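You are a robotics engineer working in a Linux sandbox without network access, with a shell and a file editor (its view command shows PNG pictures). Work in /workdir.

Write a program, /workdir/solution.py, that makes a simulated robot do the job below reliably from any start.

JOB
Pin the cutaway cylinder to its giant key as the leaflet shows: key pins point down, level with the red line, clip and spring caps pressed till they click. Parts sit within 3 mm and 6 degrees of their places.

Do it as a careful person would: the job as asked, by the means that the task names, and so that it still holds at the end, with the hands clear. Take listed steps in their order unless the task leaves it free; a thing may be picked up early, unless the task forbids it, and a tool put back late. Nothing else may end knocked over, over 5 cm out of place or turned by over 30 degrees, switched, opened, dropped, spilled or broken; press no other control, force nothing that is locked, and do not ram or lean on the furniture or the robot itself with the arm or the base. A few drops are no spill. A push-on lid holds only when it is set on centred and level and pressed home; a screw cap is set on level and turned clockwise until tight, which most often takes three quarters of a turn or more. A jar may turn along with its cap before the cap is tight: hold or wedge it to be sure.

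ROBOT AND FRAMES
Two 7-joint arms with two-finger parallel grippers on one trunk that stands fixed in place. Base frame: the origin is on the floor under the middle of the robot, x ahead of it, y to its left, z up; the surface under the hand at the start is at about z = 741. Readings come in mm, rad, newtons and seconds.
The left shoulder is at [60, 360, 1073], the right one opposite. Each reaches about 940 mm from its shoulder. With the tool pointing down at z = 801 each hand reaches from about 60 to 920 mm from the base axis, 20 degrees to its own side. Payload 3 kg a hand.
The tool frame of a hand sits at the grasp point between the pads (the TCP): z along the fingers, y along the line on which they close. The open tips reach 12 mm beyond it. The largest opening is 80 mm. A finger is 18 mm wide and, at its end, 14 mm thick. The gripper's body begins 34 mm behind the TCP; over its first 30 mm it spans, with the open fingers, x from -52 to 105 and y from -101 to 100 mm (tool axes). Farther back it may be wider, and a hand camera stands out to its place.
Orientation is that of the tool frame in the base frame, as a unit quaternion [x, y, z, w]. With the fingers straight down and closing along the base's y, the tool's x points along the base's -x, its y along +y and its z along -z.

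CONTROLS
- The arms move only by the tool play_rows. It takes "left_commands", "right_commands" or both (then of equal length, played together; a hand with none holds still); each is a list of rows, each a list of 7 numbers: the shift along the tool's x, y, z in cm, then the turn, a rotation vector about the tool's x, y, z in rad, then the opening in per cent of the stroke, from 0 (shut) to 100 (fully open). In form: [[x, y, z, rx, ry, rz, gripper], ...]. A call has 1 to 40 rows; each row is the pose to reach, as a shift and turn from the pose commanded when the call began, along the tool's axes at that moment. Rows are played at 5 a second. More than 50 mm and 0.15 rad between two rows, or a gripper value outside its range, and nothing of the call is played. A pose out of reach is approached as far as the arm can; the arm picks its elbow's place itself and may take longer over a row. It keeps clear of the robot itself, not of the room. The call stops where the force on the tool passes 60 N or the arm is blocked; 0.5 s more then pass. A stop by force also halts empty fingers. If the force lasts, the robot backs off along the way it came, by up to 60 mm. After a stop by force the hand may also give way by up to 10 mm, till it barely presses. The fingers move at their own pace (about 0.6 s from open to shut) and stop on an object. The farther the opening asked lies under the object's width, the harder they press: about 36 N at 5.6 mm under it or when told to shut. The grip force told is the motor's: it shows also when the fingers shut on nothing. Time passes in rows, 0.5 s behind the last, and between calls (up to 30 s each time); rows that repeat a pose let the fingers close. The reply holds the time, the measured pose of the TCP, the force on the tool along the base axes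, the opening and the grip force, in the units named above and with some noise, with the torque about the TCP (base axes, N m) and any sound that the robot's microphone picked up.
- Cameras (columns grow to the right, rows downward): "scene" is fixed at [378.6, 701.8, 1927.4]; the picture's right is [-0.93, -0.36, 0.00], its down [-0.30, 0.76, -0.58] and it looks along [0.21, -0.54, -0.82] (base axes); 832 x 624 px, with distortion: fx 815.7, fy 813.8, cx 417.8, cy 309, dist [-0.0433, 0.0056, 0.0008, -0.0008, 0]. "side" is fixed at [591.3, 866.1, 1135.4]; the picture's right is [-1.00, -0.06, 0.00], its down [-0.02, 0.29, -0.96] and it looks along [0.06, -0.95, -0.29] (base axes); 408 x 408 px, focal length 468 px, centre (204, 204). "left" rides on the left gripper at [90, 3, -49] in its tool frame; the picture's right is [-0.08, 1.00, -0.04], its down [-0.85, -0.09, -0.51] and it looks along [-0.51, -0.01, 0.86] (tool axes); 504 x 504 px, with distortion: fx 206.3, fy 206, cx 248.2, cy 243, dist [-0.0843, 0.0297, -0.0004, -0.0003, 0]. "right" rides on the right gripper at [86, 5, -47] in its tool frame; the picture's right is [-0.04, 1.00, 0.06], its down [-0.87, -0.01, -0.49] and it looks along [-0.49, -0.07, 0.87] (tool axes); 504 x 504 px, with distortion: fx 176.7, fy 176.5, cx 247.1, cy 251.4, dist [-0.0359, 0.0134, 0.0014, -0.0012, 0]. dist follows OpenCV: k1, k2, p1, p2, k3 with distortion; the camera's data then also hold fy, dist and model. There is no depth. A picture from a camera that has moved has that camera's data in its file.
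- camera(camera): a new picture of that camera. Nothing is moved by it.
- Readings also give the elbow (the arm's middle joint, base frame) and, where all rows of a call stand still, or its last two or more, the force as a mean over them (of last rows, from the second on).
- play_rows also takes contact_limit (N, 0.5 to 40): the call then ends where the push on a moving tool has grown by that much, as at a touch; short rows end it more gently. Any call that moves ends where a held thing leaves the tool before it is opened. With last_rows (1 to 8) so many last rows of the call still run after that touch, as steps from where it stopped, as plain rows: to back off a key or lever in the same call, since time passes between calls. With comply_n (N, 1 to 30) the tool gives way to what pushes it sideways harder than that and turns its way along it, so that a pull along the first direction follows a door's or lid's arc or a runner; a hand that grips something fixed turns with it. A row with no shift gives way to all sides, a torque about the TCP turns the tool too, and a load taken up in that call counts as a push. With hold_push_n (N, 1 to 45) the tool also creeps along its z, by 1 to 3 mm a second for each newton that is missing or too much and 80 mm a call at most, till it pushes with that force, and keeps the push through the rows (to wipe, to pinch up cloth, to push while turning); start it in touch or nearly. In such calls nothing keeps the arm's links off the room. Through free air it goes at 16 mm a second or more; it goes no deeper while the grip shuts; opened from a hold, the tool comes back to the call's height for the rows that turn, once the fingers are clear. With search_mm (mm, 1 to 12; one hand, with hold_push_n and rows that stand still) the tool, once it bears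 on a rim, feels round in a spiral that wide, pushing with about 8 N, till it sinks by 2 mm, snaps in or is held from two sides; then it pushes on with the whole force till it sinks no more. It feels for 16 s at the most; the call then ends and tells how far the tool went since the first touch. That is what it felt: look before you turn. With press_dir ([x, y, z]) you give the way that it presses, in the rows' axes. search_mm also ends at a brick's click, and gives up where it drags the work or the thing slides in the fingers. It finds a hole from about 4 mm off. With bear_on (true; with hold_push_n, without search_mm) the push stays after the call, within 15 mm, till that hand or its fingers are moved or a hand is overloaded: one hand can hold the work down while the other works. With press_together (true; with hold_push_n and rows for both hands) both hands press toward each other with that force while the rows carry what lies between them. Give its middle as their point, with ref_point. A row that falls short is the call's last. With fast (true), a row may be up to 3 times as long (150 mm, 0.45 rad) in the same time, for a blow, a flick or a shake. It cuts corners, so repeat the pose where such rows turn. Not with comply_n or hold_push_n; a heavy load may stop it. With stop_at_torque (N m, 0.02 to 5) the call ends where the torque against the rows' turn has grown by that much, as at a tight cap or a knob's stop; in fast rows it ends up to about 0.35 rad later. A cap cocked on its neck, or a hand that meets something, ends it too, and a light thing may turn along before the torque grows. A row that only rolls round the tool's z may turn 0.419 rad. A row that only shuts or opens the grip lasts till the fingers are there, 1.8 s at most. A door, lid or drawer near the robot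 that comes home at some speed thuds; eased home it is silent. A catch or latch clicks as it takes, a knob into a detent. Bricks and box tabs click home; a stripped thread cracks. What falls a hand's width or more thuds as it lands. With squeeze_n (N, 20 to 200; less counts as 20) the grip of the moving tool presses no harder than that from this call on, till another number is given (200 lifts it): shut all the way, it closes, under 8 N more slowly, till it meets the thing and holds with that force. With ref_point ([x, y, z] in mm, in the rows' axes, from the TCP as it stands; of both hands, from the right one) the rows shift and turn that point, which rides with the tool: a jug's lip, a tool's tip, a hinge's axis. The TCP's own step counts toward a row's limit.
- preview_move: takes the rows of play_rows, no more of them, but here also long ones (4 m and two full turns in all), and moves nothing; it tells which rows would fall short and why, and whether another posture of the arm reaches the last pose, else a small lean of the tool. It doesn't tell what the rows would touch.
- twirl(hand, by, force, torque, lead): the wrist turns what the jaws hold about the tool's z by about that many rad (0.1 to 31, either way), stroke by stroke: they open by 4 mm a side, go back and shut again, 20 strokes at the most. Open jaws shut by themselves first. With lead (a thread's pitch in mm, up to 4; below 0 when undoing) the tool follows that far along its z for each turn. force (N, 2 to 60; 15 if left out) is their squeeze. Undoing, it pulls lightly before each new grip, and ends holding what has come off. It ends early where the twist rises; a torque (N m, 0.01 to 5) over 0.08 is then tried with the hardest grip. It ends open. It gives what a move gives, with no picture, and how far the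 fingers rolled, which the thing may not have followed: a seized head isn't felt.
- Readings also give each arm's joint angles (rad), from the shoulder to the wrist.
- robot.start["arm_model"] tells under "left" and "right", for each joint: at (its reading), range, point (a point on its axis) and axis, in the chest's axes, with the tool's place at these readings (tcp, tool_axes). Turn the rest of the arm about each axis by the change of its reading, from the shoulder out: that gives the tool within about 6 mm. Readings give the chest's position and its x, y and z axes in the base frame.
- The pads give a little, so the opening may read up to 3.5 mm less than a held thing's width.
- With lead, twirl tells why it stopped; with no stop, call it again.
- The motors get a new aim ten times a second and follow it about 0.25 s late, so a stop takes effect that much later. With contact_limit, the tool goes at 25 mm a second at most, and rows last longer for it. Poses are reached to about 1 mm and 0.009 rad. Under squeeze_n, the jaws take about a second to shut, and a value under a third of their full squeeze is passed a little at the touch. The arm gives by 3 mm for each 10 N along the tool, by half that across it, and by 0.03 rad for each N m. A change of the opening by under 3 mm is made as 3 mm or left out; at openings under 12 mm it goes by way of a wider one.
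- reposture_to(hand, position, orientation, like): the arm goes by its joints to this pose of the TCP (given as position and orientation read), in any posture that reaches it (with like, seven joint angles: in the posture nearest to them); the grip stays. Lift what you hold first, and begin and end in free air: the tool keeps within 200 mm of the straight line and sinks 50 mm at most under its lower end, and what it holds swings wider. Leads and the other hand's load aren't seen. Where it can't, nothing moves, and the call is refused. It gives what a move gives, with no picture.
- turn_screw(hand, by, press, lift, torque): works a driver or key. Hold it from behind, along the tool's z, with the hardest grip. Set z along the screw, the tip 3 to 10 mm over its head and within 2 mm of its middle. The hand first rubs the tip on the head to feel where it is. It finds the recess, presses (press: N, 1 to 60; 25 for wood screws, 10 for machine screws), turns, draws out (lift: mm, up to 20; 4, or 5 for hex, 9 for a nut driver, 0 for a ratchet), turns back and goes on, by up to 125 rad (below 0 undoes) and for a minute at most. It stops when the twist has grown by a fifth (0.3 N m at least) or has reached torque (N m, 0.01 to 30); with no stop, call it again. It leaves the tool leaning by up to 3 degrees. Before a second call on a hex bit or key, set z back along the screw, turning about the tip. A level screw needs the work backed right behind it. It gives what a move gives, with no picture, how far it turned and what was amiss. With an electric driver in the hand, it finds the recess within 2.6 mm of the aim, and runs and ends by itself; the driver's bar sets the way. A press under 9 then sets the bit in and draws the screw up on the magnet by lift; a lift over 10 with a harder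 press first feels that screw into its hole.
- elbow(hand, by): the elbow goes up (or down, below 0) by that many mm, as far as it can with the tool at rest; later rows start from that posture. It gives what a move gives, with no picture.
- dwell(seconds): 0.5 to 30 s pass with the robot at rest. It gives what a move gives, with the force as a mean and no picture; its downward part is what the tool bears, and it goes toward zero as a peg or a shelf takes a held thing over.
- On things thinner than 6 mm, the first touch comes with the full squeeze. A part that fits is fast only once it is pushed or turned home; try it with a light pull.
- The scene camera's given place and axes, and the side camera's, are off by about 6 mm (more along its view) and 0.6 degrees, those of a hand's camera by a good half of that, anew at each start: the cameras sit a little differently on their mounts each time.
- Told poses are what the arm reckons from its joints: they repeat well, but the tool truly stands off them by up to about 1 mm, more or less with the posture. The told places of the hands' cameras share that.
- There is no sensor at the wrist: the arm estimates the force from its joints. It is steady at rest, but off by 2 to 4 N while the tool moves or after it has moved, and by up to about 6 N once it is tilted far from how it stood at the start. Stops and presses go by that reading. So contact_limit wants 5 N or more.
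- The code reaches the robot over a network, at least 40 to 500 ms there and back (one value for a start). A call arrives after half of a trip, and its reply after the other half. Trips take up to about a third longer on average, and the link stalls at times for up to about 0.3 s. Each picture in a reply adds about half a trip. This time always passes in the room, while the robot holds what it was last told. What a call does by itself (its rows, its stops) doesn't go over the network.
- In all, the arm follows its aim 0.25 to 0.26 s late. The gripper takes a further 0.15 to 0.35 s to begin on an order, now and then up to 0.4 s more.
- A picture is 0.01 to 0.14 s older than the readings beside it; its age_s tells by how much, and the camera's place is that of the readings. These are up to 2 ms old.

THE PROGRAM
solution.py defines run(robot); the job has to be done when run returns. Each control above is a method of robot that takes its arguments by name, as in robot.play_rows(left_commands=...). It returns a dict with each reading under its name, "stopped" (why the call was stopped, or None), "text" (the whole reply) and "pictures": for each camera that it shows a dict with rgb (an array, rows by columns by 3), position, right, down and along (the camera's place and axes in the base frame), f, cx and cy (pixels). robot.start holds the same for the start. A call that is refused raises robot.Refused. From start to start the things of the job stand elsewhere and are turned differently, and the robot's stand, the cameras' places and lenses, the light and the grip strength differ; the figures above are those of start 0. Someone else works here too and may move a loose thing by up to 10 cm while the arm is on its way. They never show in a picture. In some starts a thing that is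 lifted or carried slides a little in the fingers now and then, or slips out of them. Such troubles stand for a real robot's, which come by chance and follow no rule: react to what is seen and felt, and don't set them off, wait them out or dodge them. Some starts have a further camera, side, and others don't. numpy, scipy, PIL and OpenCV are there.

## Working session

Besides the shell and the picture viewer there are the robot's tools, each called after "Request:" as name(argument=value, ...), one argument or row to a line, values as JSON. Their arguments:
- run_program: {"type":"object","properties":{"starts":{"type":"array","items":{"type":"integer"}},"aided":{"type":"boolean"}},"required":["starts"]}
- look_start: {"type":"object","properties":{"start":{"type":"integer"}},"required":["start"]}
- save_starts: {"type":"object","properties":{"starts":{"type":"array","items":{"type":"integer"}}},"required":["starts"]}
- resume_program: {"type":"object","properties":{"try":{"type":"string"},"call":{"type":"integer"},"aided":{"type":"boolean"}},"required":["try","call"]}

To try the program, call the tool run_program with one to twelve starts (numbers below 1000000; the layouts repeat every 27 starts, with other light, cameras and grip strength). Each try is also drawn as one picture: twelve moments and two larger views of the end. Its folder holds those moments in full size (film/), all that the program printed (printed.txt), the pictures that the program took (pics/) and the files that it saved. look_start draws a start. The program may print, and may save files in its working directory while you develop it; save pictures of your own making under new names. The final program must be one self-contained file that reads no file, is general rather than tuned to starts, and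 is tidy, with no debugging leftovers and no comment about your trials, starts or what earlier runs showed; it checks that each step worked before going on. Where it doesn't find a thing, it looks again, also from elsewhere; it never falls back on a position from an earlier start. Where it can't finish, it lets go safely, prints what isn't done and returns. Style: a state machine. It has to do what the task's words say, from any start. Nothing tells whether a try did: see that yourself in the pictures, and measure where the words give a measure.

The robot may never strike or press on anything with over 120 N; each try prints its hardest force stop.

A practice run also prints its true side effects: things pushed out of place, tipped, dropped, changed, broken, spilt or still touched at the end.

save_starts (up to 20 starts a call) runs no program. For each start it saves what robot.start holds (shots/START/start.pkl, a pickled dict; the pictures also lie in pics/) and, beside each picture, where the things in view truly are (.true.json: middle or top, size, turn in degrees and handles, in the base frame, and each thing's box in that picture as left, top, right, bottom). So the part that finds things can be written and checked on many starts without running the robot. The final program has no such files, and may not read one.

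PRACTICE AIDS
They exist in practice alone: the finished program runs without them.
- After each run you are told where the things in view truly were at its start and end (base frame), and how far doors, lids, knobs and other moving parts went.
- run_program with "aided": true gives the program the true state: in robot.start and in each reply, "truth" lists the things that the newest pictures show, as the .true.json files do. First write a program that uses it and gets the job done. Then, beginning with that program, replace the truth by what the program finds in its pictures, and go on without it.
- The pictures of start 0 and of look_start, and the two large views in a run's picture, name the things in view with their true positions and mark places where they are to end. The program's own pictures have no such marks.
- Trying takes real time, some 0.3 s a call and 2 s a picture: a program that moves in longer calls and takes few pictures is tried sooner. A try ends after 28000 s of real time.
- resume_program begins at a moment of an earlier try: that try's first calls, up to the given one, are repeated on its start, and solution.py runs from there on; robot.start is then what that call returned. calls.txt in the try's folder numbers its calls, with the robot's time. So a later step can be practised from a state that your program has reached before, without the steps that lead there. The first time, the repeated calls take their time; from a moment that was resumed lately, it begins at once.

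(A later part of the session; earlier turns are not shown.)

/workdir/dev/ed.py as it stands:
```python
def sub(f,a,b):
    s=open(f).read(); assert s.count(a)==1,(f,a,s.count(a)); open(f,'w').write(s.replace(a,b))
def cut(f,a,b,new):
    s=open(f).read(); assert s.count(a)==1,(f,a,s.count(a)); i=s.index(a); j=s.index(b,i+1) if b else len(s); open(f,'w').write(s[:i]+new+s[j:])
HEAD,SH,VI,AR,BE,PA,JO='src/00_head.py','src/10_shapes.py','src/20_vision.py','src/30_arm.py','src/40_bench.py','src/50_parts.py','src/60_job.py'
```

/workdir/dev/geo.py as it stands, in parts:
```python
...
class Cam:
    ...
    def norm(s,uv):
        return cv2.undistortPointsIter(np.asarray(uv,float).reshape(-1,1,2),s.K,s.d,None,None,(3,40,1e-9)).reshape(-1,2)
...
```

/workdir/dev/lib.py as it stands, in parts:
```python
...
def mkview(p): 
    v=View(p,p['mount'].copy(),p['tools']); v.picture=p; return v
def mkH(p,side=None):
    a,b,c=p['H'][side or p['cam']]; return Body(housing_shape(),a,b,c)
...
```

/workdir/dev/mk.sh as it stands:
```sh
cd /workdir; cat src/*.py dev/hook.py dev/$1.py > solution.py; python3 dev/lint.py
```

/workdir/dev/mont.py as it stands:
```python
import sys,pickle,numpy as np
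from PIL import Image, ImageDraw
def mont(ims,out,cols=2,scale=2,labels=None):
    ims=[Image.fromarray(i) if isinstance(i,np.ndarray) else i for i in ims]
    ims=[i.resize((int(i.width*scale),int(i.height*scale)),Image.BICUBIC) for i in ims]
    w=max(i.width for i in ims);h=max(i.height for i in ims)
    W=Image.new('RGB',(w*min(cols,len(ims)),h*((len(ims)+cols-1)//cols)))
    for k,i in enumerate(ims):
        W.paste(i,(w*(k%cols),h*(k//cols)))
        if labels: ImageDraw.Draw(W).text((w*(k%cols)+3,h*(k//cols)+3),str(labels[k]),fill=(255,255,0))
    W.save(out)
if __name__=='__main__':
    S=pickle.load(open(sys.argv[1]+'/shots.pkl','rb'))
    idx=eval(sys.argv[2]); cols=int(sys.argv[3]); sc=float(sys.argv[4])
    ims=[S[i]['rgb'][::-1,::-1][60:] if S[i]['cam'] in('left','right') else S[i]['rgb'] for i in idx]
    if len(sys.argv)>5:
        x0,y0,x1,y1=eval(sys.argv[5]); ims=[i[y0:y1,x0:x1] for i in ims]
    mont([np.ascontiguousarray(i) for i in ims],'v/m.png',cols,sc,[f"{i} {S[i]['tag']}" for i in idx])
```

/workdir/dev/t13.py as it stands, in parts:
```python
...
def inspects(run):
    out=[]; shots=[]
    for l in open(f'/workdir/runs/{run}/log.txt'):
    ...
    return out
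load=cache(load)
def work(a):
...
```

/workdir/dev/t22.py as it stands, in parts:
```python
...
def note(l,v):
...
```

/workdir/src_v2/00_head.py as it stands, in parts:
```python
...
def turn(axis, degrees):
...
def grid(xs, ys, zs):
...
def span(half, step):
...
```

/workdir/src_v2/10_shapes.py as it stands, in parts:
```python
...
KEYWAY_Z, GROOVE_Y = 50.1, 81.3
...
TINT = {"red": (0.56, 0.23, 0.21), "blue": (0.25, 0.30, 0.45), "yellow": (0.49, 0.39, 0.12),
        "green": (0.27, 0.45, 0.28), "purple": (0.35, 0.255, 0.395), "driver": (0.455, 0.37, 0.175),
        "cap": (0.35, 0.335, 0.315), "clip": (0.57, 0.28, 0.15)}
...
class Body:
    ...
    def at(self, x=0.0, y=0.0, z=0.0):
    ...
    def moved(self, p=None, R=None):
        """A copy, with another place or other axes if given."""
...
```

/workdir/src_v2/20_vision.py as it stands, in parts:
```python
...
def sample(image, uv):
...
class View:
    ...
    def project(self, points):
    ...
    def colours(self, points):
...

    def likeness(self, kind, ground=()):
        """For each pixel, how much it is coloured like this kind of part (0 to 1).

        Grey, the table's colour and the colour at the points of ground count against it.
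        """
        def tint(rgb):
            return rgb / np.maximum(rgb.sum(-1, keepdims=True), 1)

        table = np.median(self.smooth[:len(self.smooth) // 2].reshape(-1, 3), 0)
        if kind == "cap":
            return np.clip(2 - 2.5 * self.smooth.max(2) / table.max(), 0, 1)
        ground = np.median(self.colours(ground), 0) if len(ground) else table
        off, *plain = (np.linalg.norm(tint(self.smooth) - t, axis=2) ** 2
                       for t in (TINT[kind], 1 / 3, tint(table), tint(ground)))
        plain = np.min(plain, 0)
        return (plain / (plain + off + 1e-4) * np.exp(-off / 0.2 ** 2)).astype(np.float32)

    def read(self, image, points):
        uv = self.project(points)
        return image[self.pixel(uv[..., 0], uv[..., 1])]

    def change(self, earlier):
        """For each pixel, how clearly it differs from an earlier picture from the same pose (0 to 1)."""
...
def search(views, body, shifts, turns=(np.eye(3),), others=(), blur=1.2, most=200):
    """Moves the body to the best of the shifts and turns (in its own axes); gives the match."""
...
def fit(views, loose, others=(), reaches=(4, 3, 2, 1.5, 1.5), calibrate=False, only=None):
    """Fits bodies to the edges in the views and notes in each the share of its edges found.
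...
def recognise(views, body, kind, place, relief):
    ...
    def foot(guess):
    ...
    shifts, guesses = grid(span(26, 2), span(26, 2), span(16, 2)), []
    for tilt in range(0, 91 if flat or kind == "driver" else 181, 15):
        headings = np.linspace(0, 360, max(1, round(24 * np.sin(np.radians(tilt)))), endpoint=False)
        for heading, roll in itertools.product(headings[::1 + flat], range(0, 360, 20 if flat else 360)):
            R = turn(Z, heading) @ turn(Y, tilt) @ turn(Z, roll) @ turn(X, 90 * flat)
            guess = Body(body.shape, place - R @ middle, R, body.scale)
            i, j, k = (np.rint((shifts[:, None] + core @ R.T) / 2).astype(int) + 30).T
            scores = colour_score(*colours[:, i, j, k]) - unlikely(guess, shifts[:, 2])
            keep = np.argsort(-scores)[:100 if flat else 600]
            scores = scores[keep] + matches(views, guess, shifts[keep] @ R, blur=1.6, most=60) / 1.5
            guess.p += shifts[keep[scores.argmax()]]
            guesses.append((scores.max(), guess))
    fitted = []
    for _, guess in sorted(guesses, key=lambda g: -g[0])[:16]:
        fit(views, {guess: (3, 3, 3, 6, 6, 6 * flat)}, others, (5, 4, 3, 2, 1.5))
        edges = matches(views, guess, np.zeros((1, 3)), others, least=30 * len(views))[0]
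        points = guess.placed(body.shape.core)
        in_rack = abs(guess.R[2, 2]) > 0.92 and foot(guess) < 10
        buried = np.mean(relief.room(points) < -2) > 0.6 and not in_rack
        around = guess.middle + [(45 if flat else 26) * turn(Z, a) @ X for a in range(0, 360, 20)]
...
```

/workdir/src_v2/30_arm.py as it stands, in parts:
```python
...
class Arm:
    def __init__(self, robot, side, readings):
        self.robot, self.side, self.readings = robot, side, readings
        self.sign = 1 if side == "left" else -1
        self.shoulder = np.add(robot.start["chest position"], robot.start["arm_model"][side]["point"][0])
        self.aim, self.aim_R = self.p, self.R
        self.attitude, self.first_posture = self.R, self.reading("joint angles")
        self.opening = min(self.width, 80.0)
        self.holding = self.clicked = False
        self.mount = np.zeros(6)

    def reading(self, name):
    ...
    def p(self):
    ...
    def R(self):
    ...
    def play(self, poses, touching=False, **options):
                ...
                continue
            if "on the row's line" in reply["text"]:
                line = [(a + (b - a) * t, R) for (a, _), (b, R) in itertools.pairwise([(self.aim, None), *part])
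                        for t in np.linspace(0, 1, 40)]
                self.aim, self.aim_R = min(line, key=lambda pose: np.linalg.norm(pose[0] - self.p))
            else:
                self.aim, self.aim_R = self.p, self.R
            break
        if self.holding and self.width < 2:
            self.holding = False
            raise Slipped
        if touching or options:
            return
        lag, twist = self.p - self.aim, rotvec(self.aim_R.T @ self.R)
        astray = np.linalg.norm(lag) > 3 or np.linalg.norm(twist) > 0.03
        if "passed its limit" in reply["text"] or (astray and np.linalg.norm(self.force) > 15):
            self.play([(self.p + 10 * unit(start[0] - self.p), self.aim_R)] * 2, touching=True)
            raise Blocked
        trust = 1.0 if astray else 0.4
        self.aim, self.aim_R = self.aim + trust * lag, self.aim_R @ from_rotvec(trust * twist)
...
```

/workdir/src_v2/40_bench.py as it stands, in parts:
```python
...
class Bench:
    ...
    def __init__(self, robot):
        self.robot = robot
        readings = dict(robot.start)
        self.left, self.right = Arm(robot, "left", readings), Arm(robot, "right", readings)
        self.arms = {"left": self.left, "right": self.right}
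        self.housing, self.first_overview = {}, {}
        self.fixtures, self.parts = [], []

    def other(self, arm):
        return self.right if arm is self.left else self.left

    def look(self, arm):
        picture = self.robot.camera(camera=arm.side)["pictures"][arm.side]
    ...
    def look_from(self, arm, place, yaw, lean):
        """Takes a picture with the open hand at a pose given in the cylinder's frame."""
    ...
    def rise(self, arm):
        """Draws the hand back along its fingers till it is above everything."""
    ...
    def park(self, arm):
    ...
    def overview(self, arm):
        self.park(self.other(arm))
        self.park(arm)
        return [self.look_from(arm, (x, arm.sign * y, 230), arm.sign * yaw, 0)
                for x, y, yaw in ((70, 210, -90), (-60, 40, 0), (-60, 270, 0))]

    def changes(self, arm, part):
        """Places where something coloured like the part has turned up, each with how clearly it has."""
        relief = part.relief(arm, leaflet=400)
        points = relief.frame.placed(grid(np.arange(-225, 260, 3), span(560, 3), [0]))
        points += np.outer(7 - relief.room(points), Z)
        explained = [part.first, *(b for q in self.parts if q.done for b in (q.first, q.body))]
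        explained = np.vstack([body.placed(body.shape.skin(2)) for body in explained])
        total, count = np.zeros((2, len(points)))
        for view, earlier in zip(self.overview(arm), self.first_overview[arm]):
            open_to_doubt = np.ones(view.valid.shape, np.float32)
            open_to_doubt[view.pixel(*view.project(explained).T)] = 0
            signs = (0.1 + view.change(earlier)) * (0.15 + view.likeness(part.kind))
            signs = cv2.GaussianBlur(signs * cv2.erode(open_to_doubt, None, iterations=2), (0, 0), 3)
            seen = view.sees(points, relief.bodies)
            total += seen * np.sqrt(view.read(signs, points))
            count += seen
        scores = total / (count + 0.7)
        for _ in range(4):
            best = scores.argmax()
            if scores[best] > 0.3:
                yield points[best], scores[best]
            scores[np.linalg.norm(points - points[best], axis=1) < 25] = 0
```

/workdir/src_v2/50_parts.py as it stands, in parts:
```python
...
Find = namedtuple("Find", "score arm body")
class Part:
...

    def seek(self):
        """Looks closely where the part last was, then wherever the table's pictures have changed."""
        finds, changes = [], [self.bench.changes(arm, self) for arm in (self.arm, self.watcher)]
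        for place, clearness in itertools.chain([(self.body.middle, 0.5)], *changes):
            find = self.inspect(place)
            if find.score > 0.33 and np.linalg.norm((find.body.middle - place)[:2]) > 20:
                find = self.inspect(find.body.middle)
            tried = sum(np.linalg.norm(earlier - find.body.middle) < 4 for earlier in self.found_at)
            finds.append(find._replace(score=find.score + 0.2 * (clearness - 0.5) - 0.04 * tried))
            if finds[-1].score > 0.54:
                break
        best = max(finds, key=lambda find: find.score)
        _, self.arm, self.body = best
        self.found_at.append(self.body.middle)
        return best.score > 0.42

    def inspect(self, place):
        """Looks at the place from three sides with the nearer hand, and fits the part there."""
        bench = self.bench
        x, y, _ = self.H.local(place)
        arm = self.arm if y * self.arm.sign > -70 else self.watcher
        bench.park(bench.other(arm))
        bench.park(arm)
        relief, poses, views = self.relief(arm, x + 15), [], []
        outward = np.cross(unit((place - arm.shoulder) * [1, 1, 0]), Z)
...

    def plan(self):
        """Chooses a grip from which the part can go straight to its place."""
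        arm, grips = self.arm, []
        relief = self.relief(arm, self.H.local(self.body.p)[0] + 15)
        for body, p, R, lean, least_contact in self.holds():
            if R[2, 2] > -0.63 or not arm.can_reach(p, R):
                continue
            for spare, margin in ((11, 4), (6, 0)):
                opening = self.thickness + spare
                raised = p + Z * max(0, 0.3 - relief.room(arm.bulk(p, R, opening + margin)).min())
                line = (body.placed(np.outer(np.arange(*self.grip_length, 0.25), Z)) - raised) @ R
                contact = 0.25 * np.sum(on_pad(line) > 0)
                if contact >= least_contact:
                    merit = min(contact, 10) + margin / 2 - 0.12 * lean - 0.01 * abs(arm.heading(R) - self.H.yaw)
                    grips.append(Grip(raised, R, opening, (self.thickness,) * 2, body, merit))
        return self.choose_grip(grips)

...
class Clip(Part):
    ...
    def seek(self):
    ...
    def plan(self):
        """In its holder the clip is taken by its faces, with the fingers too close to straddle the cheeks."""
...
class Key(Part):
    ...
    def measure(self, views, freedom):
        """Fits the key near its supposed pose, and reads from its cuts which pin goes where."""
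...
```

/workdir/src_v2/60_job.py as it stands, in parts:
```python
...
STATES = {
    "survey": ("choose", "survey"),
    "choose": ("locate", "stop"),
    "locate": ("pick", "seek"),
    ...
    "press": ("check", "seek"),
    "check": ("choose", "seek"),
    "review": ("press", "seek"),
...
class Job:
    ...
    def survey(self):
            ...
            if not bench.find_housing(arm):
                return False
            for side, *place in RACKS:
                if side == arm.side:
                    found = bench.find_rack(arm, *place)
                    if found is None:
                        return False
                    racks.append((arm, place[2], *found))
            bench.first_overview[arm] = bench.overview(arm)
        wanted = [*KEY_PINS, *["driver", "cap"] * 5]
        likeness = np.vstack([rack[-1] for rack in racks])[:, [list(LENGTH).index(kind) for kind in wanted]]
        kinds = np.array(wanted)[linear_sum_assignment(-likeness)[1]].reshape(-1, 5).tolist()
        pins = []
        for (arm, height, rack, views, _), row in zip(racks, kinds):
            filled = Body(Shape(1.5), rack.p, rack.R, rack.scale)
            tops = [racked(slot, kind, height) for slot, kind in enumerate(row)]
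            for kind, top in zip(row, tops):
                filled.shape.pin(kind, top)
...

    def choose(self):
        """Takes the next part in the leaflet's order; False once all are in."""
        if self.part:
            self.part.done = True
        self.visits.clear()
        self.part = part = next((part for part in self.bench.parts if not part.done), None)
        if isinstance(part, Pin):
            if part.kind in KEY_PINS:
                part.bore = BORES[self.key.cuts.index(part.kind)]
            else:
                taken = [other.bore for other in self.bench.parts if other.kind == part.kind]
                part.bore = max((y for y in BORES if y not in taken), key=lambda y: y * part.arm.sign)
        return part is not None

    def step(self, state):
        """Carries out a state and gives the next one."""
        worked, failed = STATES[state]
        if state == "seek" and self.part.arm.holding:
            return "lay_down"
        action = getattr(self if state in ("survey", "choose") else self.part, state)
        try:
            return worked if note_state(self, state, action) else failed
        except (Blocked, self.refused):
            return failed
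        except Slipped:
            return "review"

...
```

View /workdir/v/m.png

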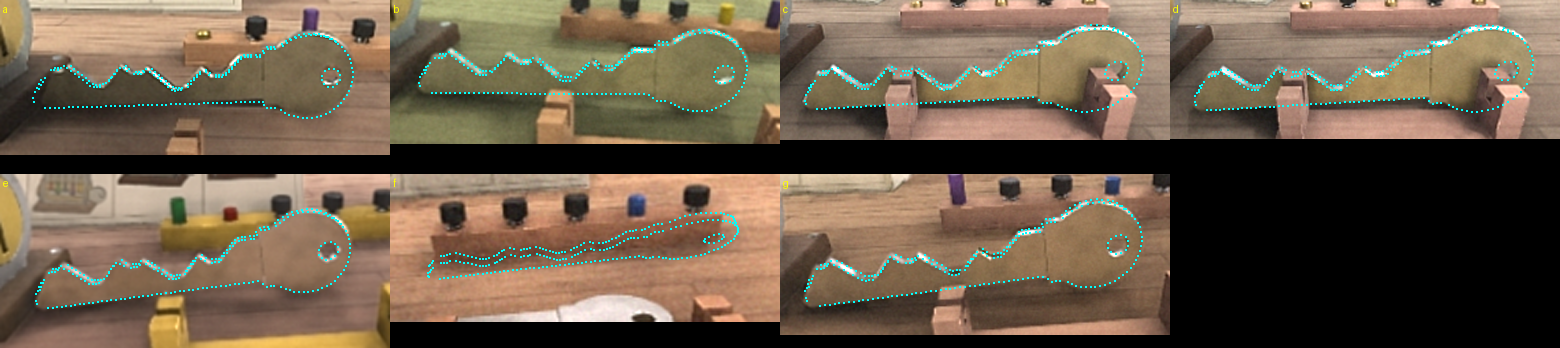

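```bash
cd /workdir && cat > /tmp/e.py <<'EOF'
exec(open('dev/ed.py').read())
cut(PA,'''    def seek(self):
        """Looks for the key standing''','    def plan(self):','''    def seek(self):
        """Looks for the key standing in its cradle, on the table or in the keyway."""
        H, views = self.H, []
        self.bench.park(self.watcher)
        self.bench.rise(self.arm)
        for poses in ((((-40, -230, 160), 0, 8), ((-110, -230, 120), 0, 30), ((-20, -320, 140), 60, 20)),
                      (((-30, -270, 100), 15, 20), ((-10, -250, 150), 140, -8), ((-20, -230, 150), -40, 10))):
            views += [self.bench.look_from(self.arm, *pose) for pose in poses]
            finds = []
            for (height, pitch), yaw in itertools.product(((self.HOME[2], 0), (25, -4), (KEYWAY_Z, 0)), span(16, 2)):
                key = self.body.moved(H.at(-40, -240, height), H.R @ turn(Z, yaw) @ turn(X, pitch))
                shifts = grid(span(120, 2.5), span(160, 4), [0]) @ H.R.T @ key.R
                finds.append(Find(search(views, key, shifts, blur=1.6, most=70), self.arm, key))
            keys = []
            for find, roll in itertools.product(sorted(finds, key=lambda find: find.score)[-5:], (0, 40)):
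                keys.append(find.body.moved())
                search(views, keys[-1], grid(*[span(8, 2)] * 3), [turn(Y, a) for a in span(roll, 10)], [self.cradle, H])
                fit(views, {keys[-1]: (3, 3, 3, 2, 3, 1.5)}, [self.cradle, H])
            self.body = max(keys, key=lambda key: key.support)
            if note("key", ([k.support for k in keys],)) and self.measure(views, (2, 3, 1.5)) and self.body.support > 0.6:
                break
        return self.cuts is not None and self.body.support > 0.4

''')
EOF
python3 /tmp/e.py; sh dev/mk.sh full; python3 dev/t22.py
```

```text
runs/029_start139 34
    [0.34 0.34 0.76 0.76 0.76 0.64 0.53 0.76 0.52 0.5 ]
    0.42 0.76 [  -0.39 -232.46   24.58] [-4.28 -0.12 -0.13]
    True 3
runs/023_start10 55
    [0.53 0.76 0.8  0.75 0.53 0.49 0.8  0.8  0.8  0.8 ]
    0.57 0.81 [ -26.58 -246.     24.95] [-4.29 -0.25 -0.08]
    True 3
runs/023_start11 34
    [0.43 0.4  0.6  0.6  0.48 0.78 0.84 0.84 0.84 0.84]
    0.74 0.84 [ -58.83 -273.53   25.78] [-4.33 -0.3  -0.7 ]
    True 3
runs/023_start11 37
    [0.37 0.53 0.62 0.54 0.83 0.83 0.86 0.86 0.84 0.84]
    0.73 0.85 [ -58.63 -273.9    24.88] [-4.3  -0.2  -0.66]
    True 3
runs/023_start13 49
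    [0.66 0.84 0.53 0.41 0.84 0.84 0.84 0.84 0.84 0.84]
    0.59 0.84 [ -11.12 -244.67   26.18] [-4.43 -0.35  0.04]
    True 3
runs/023_start15 40
    [0.36 0.54 0.34 0.45 0.34 0.4  0.39 0.5  0.39 0.48]
    0.49 0.53 [  43.08 -318.09   14.41] [ -5.11 -40.24  -1.57]
    [0.36 0.55 0.34 0.39 0.39 0.52 0.38 0.52 0.38 0.48]
    0.49 0.55 [  43.06 -317.88   14.45] [ -5.17 -40.22  -1.58]
    True 10
runs/023_start7 43
    [0.46 0.45 0.49 0.49 0.79 0.79 0.6  0.77 0.8  0.8 ]
    0.62 0.79 [ -26.42 -244.92   24.14] [-4.57 -0.26 -0.74]
    True 3
```

```bash
cd /workdir && cat > /tmp/e.py <<'EOF'
exec(open('dev/ed.py').read())
sub(PA,'''            if note("key", ([k.support for k in keys],)) and self.measure(views, (2, 3, 1.5)) and self.body.support > 0.6:
                break
        return self.cuts is not None and self.body.support > 0.4
''','''            if self.body.support > 0.6:
                return self.measure(views, (2, 3, 1.5))
        return False
''')
sub(AR,'''        if self.holding and self.width < 2:
            self.holding = False
            raise Slipped
''','''        for arm in (self, self.other):
            if arm.holding and arm.width < 2:
                arm.holding = False
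                raise Slipped
''')
sub(AR,"        self.mount = np.zeros(6)\n","        self.mount, self.other = np.zeros(6), None\n")
sub(BE,'''        self.arms = {"left": self.left, "right": self.right}
''','''        self.left.other, self.right.other = self.right, self.left
        self.arms = {"left": self.left, "right": self.right}
''')
sub(BE,'''    def other(self, arm):
        return self.right if arm is self.left else self.left

''','')
import re
for f in (BE,PA,JO):
    s=open(f).read(); s=re.sub(r'(?:self\.bench|self|bench)\.other\(((?:self\.)?arm)\)',r'\1.other',s); open(f,'w').write(s)
cut(VI,'''    def likeness(self, kind, ground=()):''','    def read(self','''    def likeness(self, kind, ground=()):
        """For each pixel, how much it is coloured like this kind of part (0 to 1).

        Grey, the table's colour and the colour at the points of ground count against it; the
        table's does less so where the pixel is brighter or darker than its surroundings.
        """
        def tint(rgb):
            return rgb / np.maximum(rgb.sum(-1, keepdims=True), 1)

        table = np.median(self.smooth[:len(self.smooth) // 2].reshape(-1, 3), 0)
        brightness = np.clip(self.smooth.max(2), 1, 255)
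        if kind == "cap":
            return np.clip(2 - 2.5 * brightness / table.max(), 0, 1)
        ground = np.median(self.colours(ground), 0) if len(ground) else np.ones(3)
        off, *plain = (np.linalg.norm(tint(self.smooth) - t, axis=2) ** 2
                       for t in (TINT[kind], tint(table), 1 / 3, tint(ground)))
        plain[0] += (0.25 * np.log(brightness / cv2.medianBlur(brightness.astype(np.uint8), 51))) ** 2
        plain = np.min(plain, 0)
        return (plain / (plain + off + 1e-4) * np.exp(-off / 0.2 ** 2)).astype(np.float32)

''')
EOF
python3 /tmp/e.py; sh dev/mk.sh full; cat > dev/t23.py <<'EOF'
exec(open('/workdir/dev/t13.py').read().rsplit("if __"+"name",1)[0])
ims=[]
for a in inspects('029_start141')[1:4:2]+inspects('029_start140')[:1]:
    r=work(a); print(r[:8]); ims+=r[-1]
    S=load(a[0]); v=mkview(S[a[1]]); H=mkH(S[a[1]]); u,w=v.project(np.array([H.p+H.R@r[5]]))[0].astype(int)
    ims.append(Image.fromarray((v.likeness('driver')[w-60:w+60,u-60:u+60]*255).astype(np.uint8)).convert('RGB').rotate(180))
    c=v.smooth[w-4:w+4,u-4:u+4].mean((0,1)); t=np.median(v.smooth[:290].reshape(-1,3),0); t2=np.median(v.smooth[w-60:w+60,u-60:u+60].reshape(-1,3),0); print(c/c.sum(),t/t.sum(),t2/t2.sum())
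mont(ims,'v/m.png',12,1,list('abcdefghijklmnop'))
EOF
python3 dev/t23.py
```

```text
('141', 64, 'dri', 0.24, np.float64(0.34467810959365797), array([ 99.21, 141.95,   6.56]), np.float64(-0.129239841404883), np.float64(7.633710810998737))
[0.47 0.36 0.17] [0.44 0.36 0.2 ] [0.45 0.37 0.18]
('141', 70, 'dri', 0.31, np.float64(0.2964570911774862), array([106.87, 135.97,   6.75]), np.float64(-0.05774821545807727), np.float64(9.772673322626419))
[0.47 0.36 0.18] [0.44 0.36 0.2 ] [0.45 0.37 0.19]
('140', 74, 'dri', 0.53, np.float64(0.5344023328528182), array([ 26.45, 333.75,  14.88]), np.float64(0.9968231709946402), np.float64(0.4517837685048376))
[0.51 0.35 0.15] [0.42 0.33 0.25] [0.42 0.33 0.24]
```

View /workdir/v/m.png

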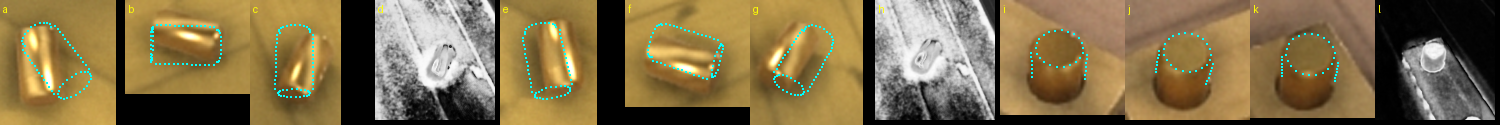

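```bash
cd /workdir; python3 - <<'EOF'
exec(open('/workdir/dev/lib.py').read())
S=load('029_start141'); ims=[]; I=[56,57,58,59,62,63,64,68,69,70]
for i in I:
    v=mkview(S[i]); H=mkH(S[i]); g=grid(np.arange(135,65,-.25),np.arange(175,105,-.25),[6.3])
    im=np.clip(v.colours(H.p+g@H.R.T).reshape(280,280,3)*1.3,0,255).astype(np.uint8) if 0 else np.clip(sample(v.smooth,v.project(H.p+g@H.R.T).reshape(280,280,2))*1.3,0,255).astype(np.uint8)
    im[140,::4]=255; im[::4,140]=255; ims.append(Image.fromarray(im))
mont(ims,'v/m.png',5,1,[str(i) for i in I])
EOF
grep -B1 "shot \(5[6-9]\|6[2-489]\|70\) " runs/029_start141/log.txt | grep -o "^  \[[0-9.]*\]" | tr '\n' ' '
```

```text
  [436.8]   [445.2]   [453.2]   [468.3]   [491.4]   [501.1]   [509.8]   [577.5]   [586.9]   [595.5] 
```

View /workdir/v/m.png

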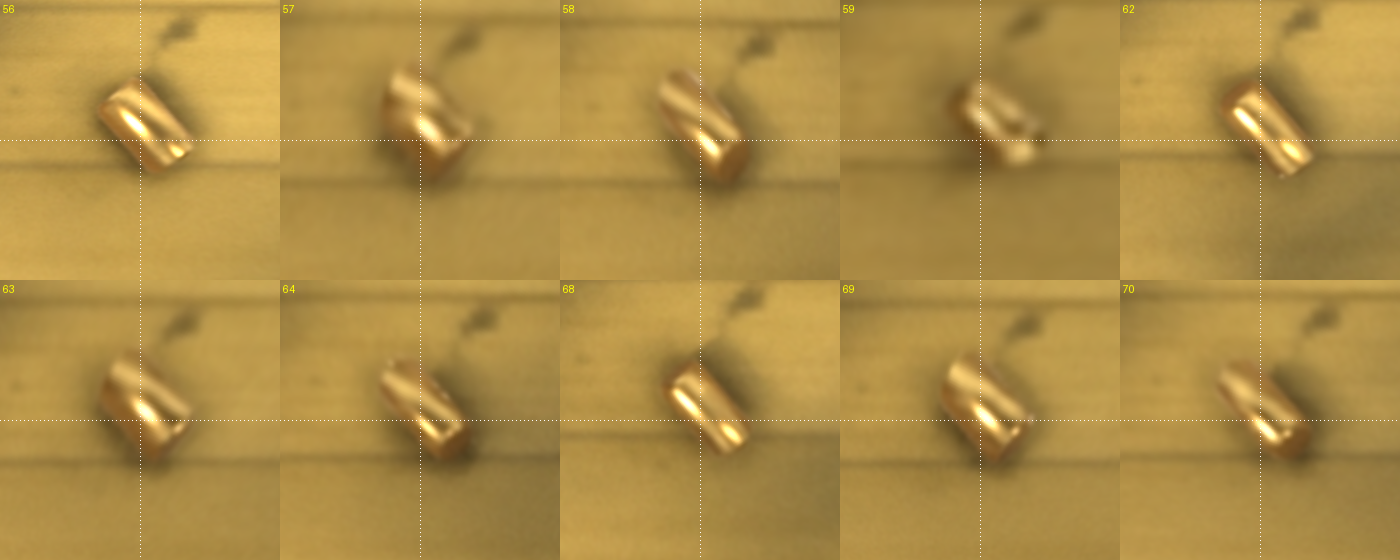

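```bash
cd /workdir && cat > /tmp/e.py <<'EOF'
exec(open('dev/ed.py').read())
sub(VI,"plain / (plain + off + 1e-4)","plain / (plain + off + 8e-4)")
sub(VI,'''            keep = np.argsort(-scores)[:100 if flat else 600]
''','''            keep = np.argsort(-scores)[:100 if flat else 600]
            if tilt % 90 == 0 and (tilt == 0 or not flat):
                keep = np.union1d(keep, np.flatnonzero(abs(foot(guess) + shifts[:, 2]) <= 1))
''')
EOF
python3 /tmp/e.py; sh dev/mk.sh full; python3 dev/t23.py
```

```text
('141', 64, 'dri', 0.24, np.float64(0.40663119863618835), array([103.21, 138.37,   5.52]), np.float64(0.028830480845761945), np.float64(12.420351295339266))
[0.45 0.36 0.19] [0.44 0.36 0.2 ] [0.45 0.37 0.18]
('141', 70, 'dri', 0.31, np.float64(0.4040619203350416), array([103.14, 138.95,   5.25]), np.float64(-0.0036870651256813705), np.float64(6.228900492201506))
[0.45 0.36 0.19] [0.44 0.36 0.2 ] [0.45 0.37 0.19]
('140', 74, 'dri', 0.53, np.float64(0.5067720755026759), array([ 26.45, 333.75,  14.88]), np.float64(0.9968231709946402), np.float64(0.4517837685048376))
[0.51 0.35 0.15] [0.42 0.33 0.25] [0.42 0.33 0.24]
```

View /workdir/v/m.png

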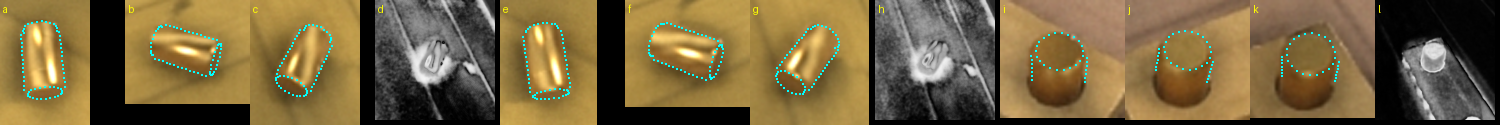

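```bash
cd /workdir && cat > /tmp/e.py <<'EOF'
exec(open('dev/ed.py').read())
sub(BE,"for x, y, yaw in ((70, 210, -90), (-60, 40, 0), (-60, 270, 0))]","for x, y, yaw in ((70, 210, -90), (-60, 40, 0), (-60, 270, 0), (-50, 520, 0))]")
sub(BE,"span(560, 3)","span(750, 3)")
sub(BE,"self.housing, self.first_overview = {}, {}","self.housing, self.recorded = {}, {}")
sub(BE,"self.first_overview[arm]","self.recorded[arm]")
sub(JO,"            bench.first_overview[arm] = bench.overview(arm)\n","")
sub(JO,'''    "survey": ("choose", "survey"),
''','''    "survey": ("record", "survey"),
    "record": ("choose", "record"),
''')
sub(JO,'''"check": ("choose", "seek"),''','''"check": ("record", "seek"),''')
sub(JO,'''    def choose(self):''','''    def record(self):
        """Pictures the table at the outset and once the key is in, so that a part that falls shows up as a change."""
        if self.part in (None, self.key):
            self.bench.recorded = {arm: self.bench.overview(arm) for arm in self.bench.arms.values()}
        return True

    def choose(self):''')
sub(PA,"- 0.04 * tried","- 0.05 * tried")
sub(PA,"if finds[-1].score > 0.54:","if finds[-1].score > 0.52:")
sub(PA,"return best.score > 0.42","return best.score > 0.35")
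EOF
python3 /tmp/e.py; sh dev/mk.sh full; python3 dev/margins.py runs/029* | cut -c1-130; python3 - <<'EOF'
exec(open('/workdir/dev/lib.py').read())
S=load('029_start140'); o=[p for p in S if 'overview' in p['tag']]
mont([Image.fromarray(p['rgb']).rotate(180) for p in (o[2],o[5],o[-4])],'v/m.png',3,1,list('abc'))
EOF
```

```text
housing>.4           24 0.59@140 0.61@130 0.61@140 | 0.69 | 0.76@141 0.77@139 0.77@141
calibH>.55           24 0.81@134 0.82@132 0.82@135 | 0.89 | 0.91@133 0.91@138 0.91@141
pads>.5              24 0.74@136 0.88@133 0.90@134 | 1.00 | 1.00@140 1.00@141 1.00@141
rack>.33             36 0.50@139 0.51@132 0.59@131 | 0.67 | 0.72@137 0.73@135 0.74@136
rackmin              36 0.34@139 0.37@139 0.40@133 | 0.59 | 0.70@133 0.70@135 0.70@137
clip>.4              12 0.55@130 0.58@134 0.59@135 | 0.60 | 0.67@138 0.72@132 0.72@139
clipsup>.45          12 0.64@134 0.70@135 0.72@131 | 0.76 | 0.79@133 0.80@141 0.82@139
gauge>.33 c          12 0.78@132 0.81@141 0.83@130 | 0.88 | 0.89@140 0.90@136 0.94@134
clipheight           12 21.15@139 21.49@133 21.56@141 | 22.02 | 22.19@140 22.33@136 22.59@138
proud<2.8 clip       13 0.54@141 0.57@137 0.58@132 | 0.89 | 1.09@140 1.29@138 11.09@130
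pushN clip           13 15.30@136 16.40@141 16.70@131 | 17.60 | 29.70@130 30.70@134 53.80@130
clipseat>.35         12 0.65@133 0.66@132 0.68@136 | 0.78 | 0.84@141 0.88@130 0.93@140
clipturn             12 -0.59@134 -0.52@138 -0.33@136 | 0.22 | 0.43@139 0.72@132 1.74@137
key>.3               13 0.31@139 0.55@137 0.57@140 | 0.59 | 0.63@132 0.64@135 0.64@141
keysup>.45           13 0.44@139 0.71@131 0.76@132 | 0.78 | 0.82@139 0.83@141 0.84@134
cutsmargin           12 0.08@135 0.08@139 0.09@131 | 0.11 | 0.12@137 0.13@136 0.14@141
gauge>.33 k          12 0.49@139 0.67@141 0.71@131 | 0.76 | 0.80@136 0.81@133 0.82@138
keydepth             11 143.02@138 143.71@131 143.85@141 | 144.00 | 144.10@133 144.11@137 144.19@132
keyseat>.3           11 0.73@130 0.76@140 0.77@141 | 0.84 | 0.88@133 0.88@136 0.88@138
keyout<2.5           11 -0.64@138 -0.53@136 -0.51@130 | -0.17 | -0.02@141 0.02@131 0.49@133
there>.3             151 0.50@136 0.53@133 0.54@130 | 0.78 | 0.89@135 0.89@136 0.91@131
gauge>.33 p          104 0.67@132 0.68@132 0.68@140 | 0.82 | 0.94@138 0.94@140 0.98@138
entries p            55 1.00@130 1.00@130 1.00@130 | 1.00 | 1.00@141 1.00@141 2.00@137
deep p               55 -0.74@130 -0.71@130 -0.60@131 | -0.05 | 0.45@131 0.49@133 0.57@138
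colour>0 green       11 0.12@130 0.14@136 0.14@140 | 0.16 | 0.19@138 0.20@141 0.21@134
colour>0 blue        11 0.16@137 0.17@133 0.18@130 | 0.20 | 0.25@138 0.26@135 0.27@134
colour>0 purple      11 0.08@137 0.10@130 0.10@141 | 0.11 | 0.13@134 0.13@136 0.13@138
colour>0 red         11 0.16@135 0.20@131 0.20@136 | 0.23 | 0.28@133 0.28@134 0.38@130
colour>0 yellow      11 0.19@131 0.19@137 0.22@130 | 0.30 | 0.34@133 0.46@134 0.53@138
entries d            49 1.00@130 1.00@130 1.00@130 | 1.00 | 1.00@140 1.00@140 7.00@131
deep d               49 -0.81@134 -0.56@138 -0.45@134 | 0.08 | 0.69@136 0.70@132 0.96@140
colour>0 driver      49 0.25@133 0.26@132 0.26@133 | 0.41 | 0.68@130 0.69@134 0.72@130
gauge>.33 s          45 0.68@134 0.68@135 0.70@136 | 0.87 | 0.92@131 0.92@137 0.96@136
entries s            45 1.00@130 1.00@130 1.00@130 | 1.00 | 1.00@138 1.00@138 2.00@135
deep s               45 -0.65@132 -0.59@137 -0.49@134 | 0.01 | 0.47@133 0.77@131 0.79@138
proud<2.8 spring     45 -0.13@137 0.02@138 0.04@132 | 0.39 | 0.89@138 0.93@136 0.99@138
pushN spring         45 12.40@135 12.70@134 12.90@134 | 25.20 | 43.50@133 44.00@130 44.90@130
capseat>.15          45 0.29@133 0.33@133 0.34@132 | 0.70 | 0.79@138 0.80@136 0.84@138
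```

View /workdir/v/m.png

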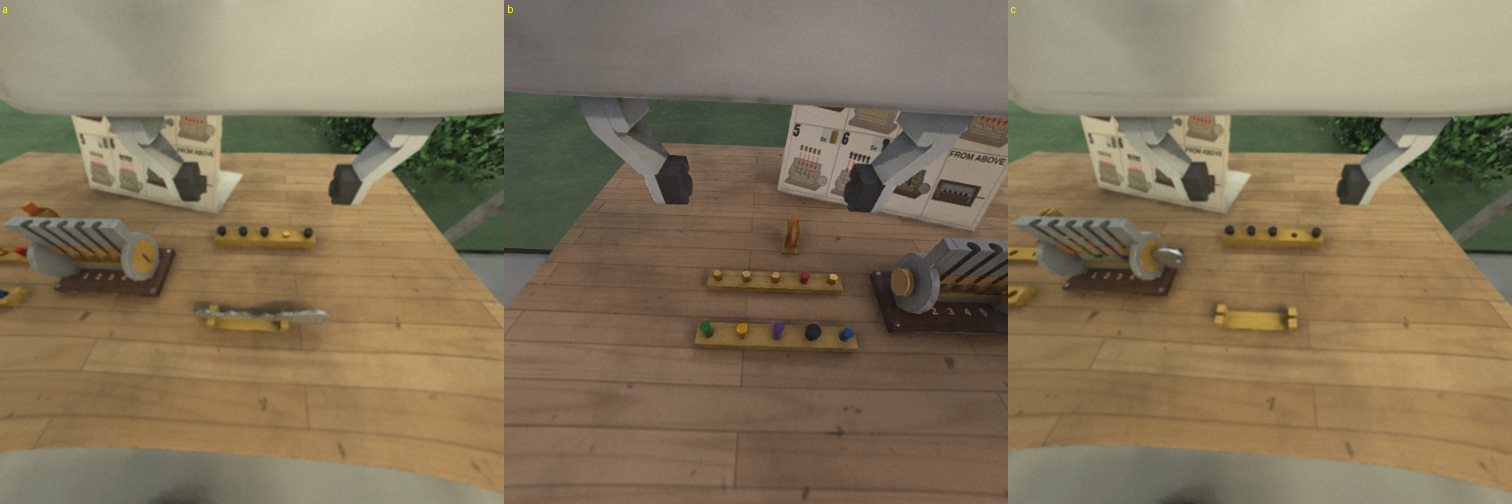

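```bash
cd /workdir && cat > /tmp/e.py <<'EOF'
exec(open('dev/ed.py').read())
sub(JO,'getattr(self if state in ("survey", "choose") else self.part, state)','getattr(self if hasattr(self, state) else self.part, state)')
EOF
python3 /tmp/e.py; sh dev/mk.sh full; awk '/^gauge/{f=1} /clip seat/{exit} f' runs/029_start130/log.txt | grep -v " r at" | sed 's/\] \[[-0-9. ]*\] f/] f/' | cut -c1-130; awk '/=====/{b=""} {b=b"\n"$0} /^entry -2/{print b; exit}' runs/029_start131/log.txt | grep "====\|gauge\|entry\|TOUCH\|grip" | sed 's/\] \[[-0-9. ]*\] f/] f/' | cut -c1-110
```

```text
gauge 0.77 0.83 [-0.01 -0.05 0.01] [-1.32 0.07 0.42] [0.00 0.09 -0.01]
  [125.0] l at [-20.49 85.77 154.43] err [0.06 0.30 -0.48] f [-0.6 -0.1 -1.5] w 4.8 
  [127.1] l at [-20.49 81.87 130.33] err [0.09 0.71 -0.51] f [ 0.1  0.9 -0.9] w 4.8 10
  [128.1] l at [-20.39 81.87 130.53] err [0.19 0.71 -0.31] f [ 0.2  0.9 -0.7] w 4.8 
  [129.2] l at [-21.05 81.04 130.53] err [-0.51 -0.09 -0.31] f [ 0.4  0.3 -0.6] w 4.8 
  [131.6] l at [-20.42 80.57 106.53] err [0.09 -0.59 -0.25] f [-1.1  0.7 -1. ] w 4.8 6
clip height 21.81
  [133.4] l at [-20.42 80.57 106.53] err [0.09 -0.59 -0.25] f [-1.2  0.4 -0.9] w 16.7 
  [134.7] l at [-40.97 80.90 140.33] err [-0.21 -0.26 -0.96] f [-0.1  1.  -2.2] w 16.7 
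  [138.3] l at [0.09 105.97 147.73] err [0.09 0.08 0.39] f [-0.5 -1.2 -1.4] w 0.0 
  [140.2] l at [-0.34 91.03 118.83] err [-0.33 0.16 -0.51] f [ 0.9  0.2 -0.4] w 0.0 
  [141.6] l at [-0.52 90.62 117.63] err [-0.53 -0.24 7.29] f [0.2 0.  0.1] w 0.0 10 stopped in row 4 (left hand): TOUCH
  [144.2] l at [-0.41 90.42 117.33] err [-0.35 -0.49 6.70] f [-4.7  1.9 11.7] w 0.0 
  [146.9] l at [-0.51 90.42 117.13] err [0.25 -0.78 13.50] f [-7.2  2.3 22.5] w 0.0 
  [149.6] l at [-0.42 90.72 117.03] err [1.43 -0.82 20.40] f [-9.9  3.  33.6] w 0.0 
  [152.2] l at [-0.72 90.61 116.63] err [2.62 -1.37 27.00] f [-9.9  3.7 42.8] w 0.0 
  [154.9] l at [-0.82 90.70 116.43] err [4.00 -1.83 33.80] f [-12.1   4.2  53.8] w 0.0 
proud 11.09 [-12.10 4.20 53.80]
  [156.8] l at [-0.01 90.54 130.13] err [-0.03 -0.34 -0.21] f [ 0.5  0.  -2.8] w 0.0 
  [158.2] l at [-0.27 91.63 119.13] err [-0.23 0.76 -0.21] f [0.7 0.4 0.5] w 0.0 
  [159.7] l at [0.29 90.46 116.33] err [0.27 -0.44 5.99] f [ 0.   0.2 -0.6] w 0.0 10 stopped in row 4 (left hand): TOUCH
  [162.3] l at [0.09 90.45 109.63] err [0.13 -0.67 0.35] f [0.2 0.3 0.7] w 0.0 
  [165.0] l at [0.80 90.39 107.43] err [0.80 -0.82 5.15] f [-3.9  2.   8.9] w 0.0 
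  [167.6] l at [0.99 90.50 107.23] err [1.59 -1.02 11.95] f [-6.7  2.1 19.8] w 0.0 
  [170.3] l at [-0.12 90.64 106.13] err [1.49 -1.13 17.85] f [-11.7   4.2  29.7] w 0.0  heard: snap
proud 0.79 [-11.70 4.20 29.70]
  [172.1] l at [0.60 90.28 130.03] err [0.57 -0.64 -0.31] f [-1.  1. -1.] w 0.0 
  [173.1] l at [0.39 115.50 129.93] err [0.14 -0.15 -0.29] f [ 0.4  0.  -0.2] w 0.0 
  [174.6] l at [-14.57 135.45 125.73] err [0.46 0.43 0.73] f [ 0.1 -0.3 -1.5] w 79.6 
  shot 28 left
===== driver pin left 25.0 call 318 shot 67
grip 166 [25.38 162.06 26.61] 35.00 3.00 23.70 11.29
gauge 0.63 0.74 [-0.27 -0.04 0.44] [2.48 0.05 -0.38] [0.00 -0.22 0.00]
entry 0 0 [0.05 0.64 -0.74]
entry -1 0 [-0.53 0.58 -0.94]
entry 1 0 [1.35 0.58 -0.84]
entry 0 -1 [0.65 -0.42 -0.84]
entry 0 1 [0.22 1.23 -0.84]
entry -2 0 [-1.37 0.21 -0.84]
```

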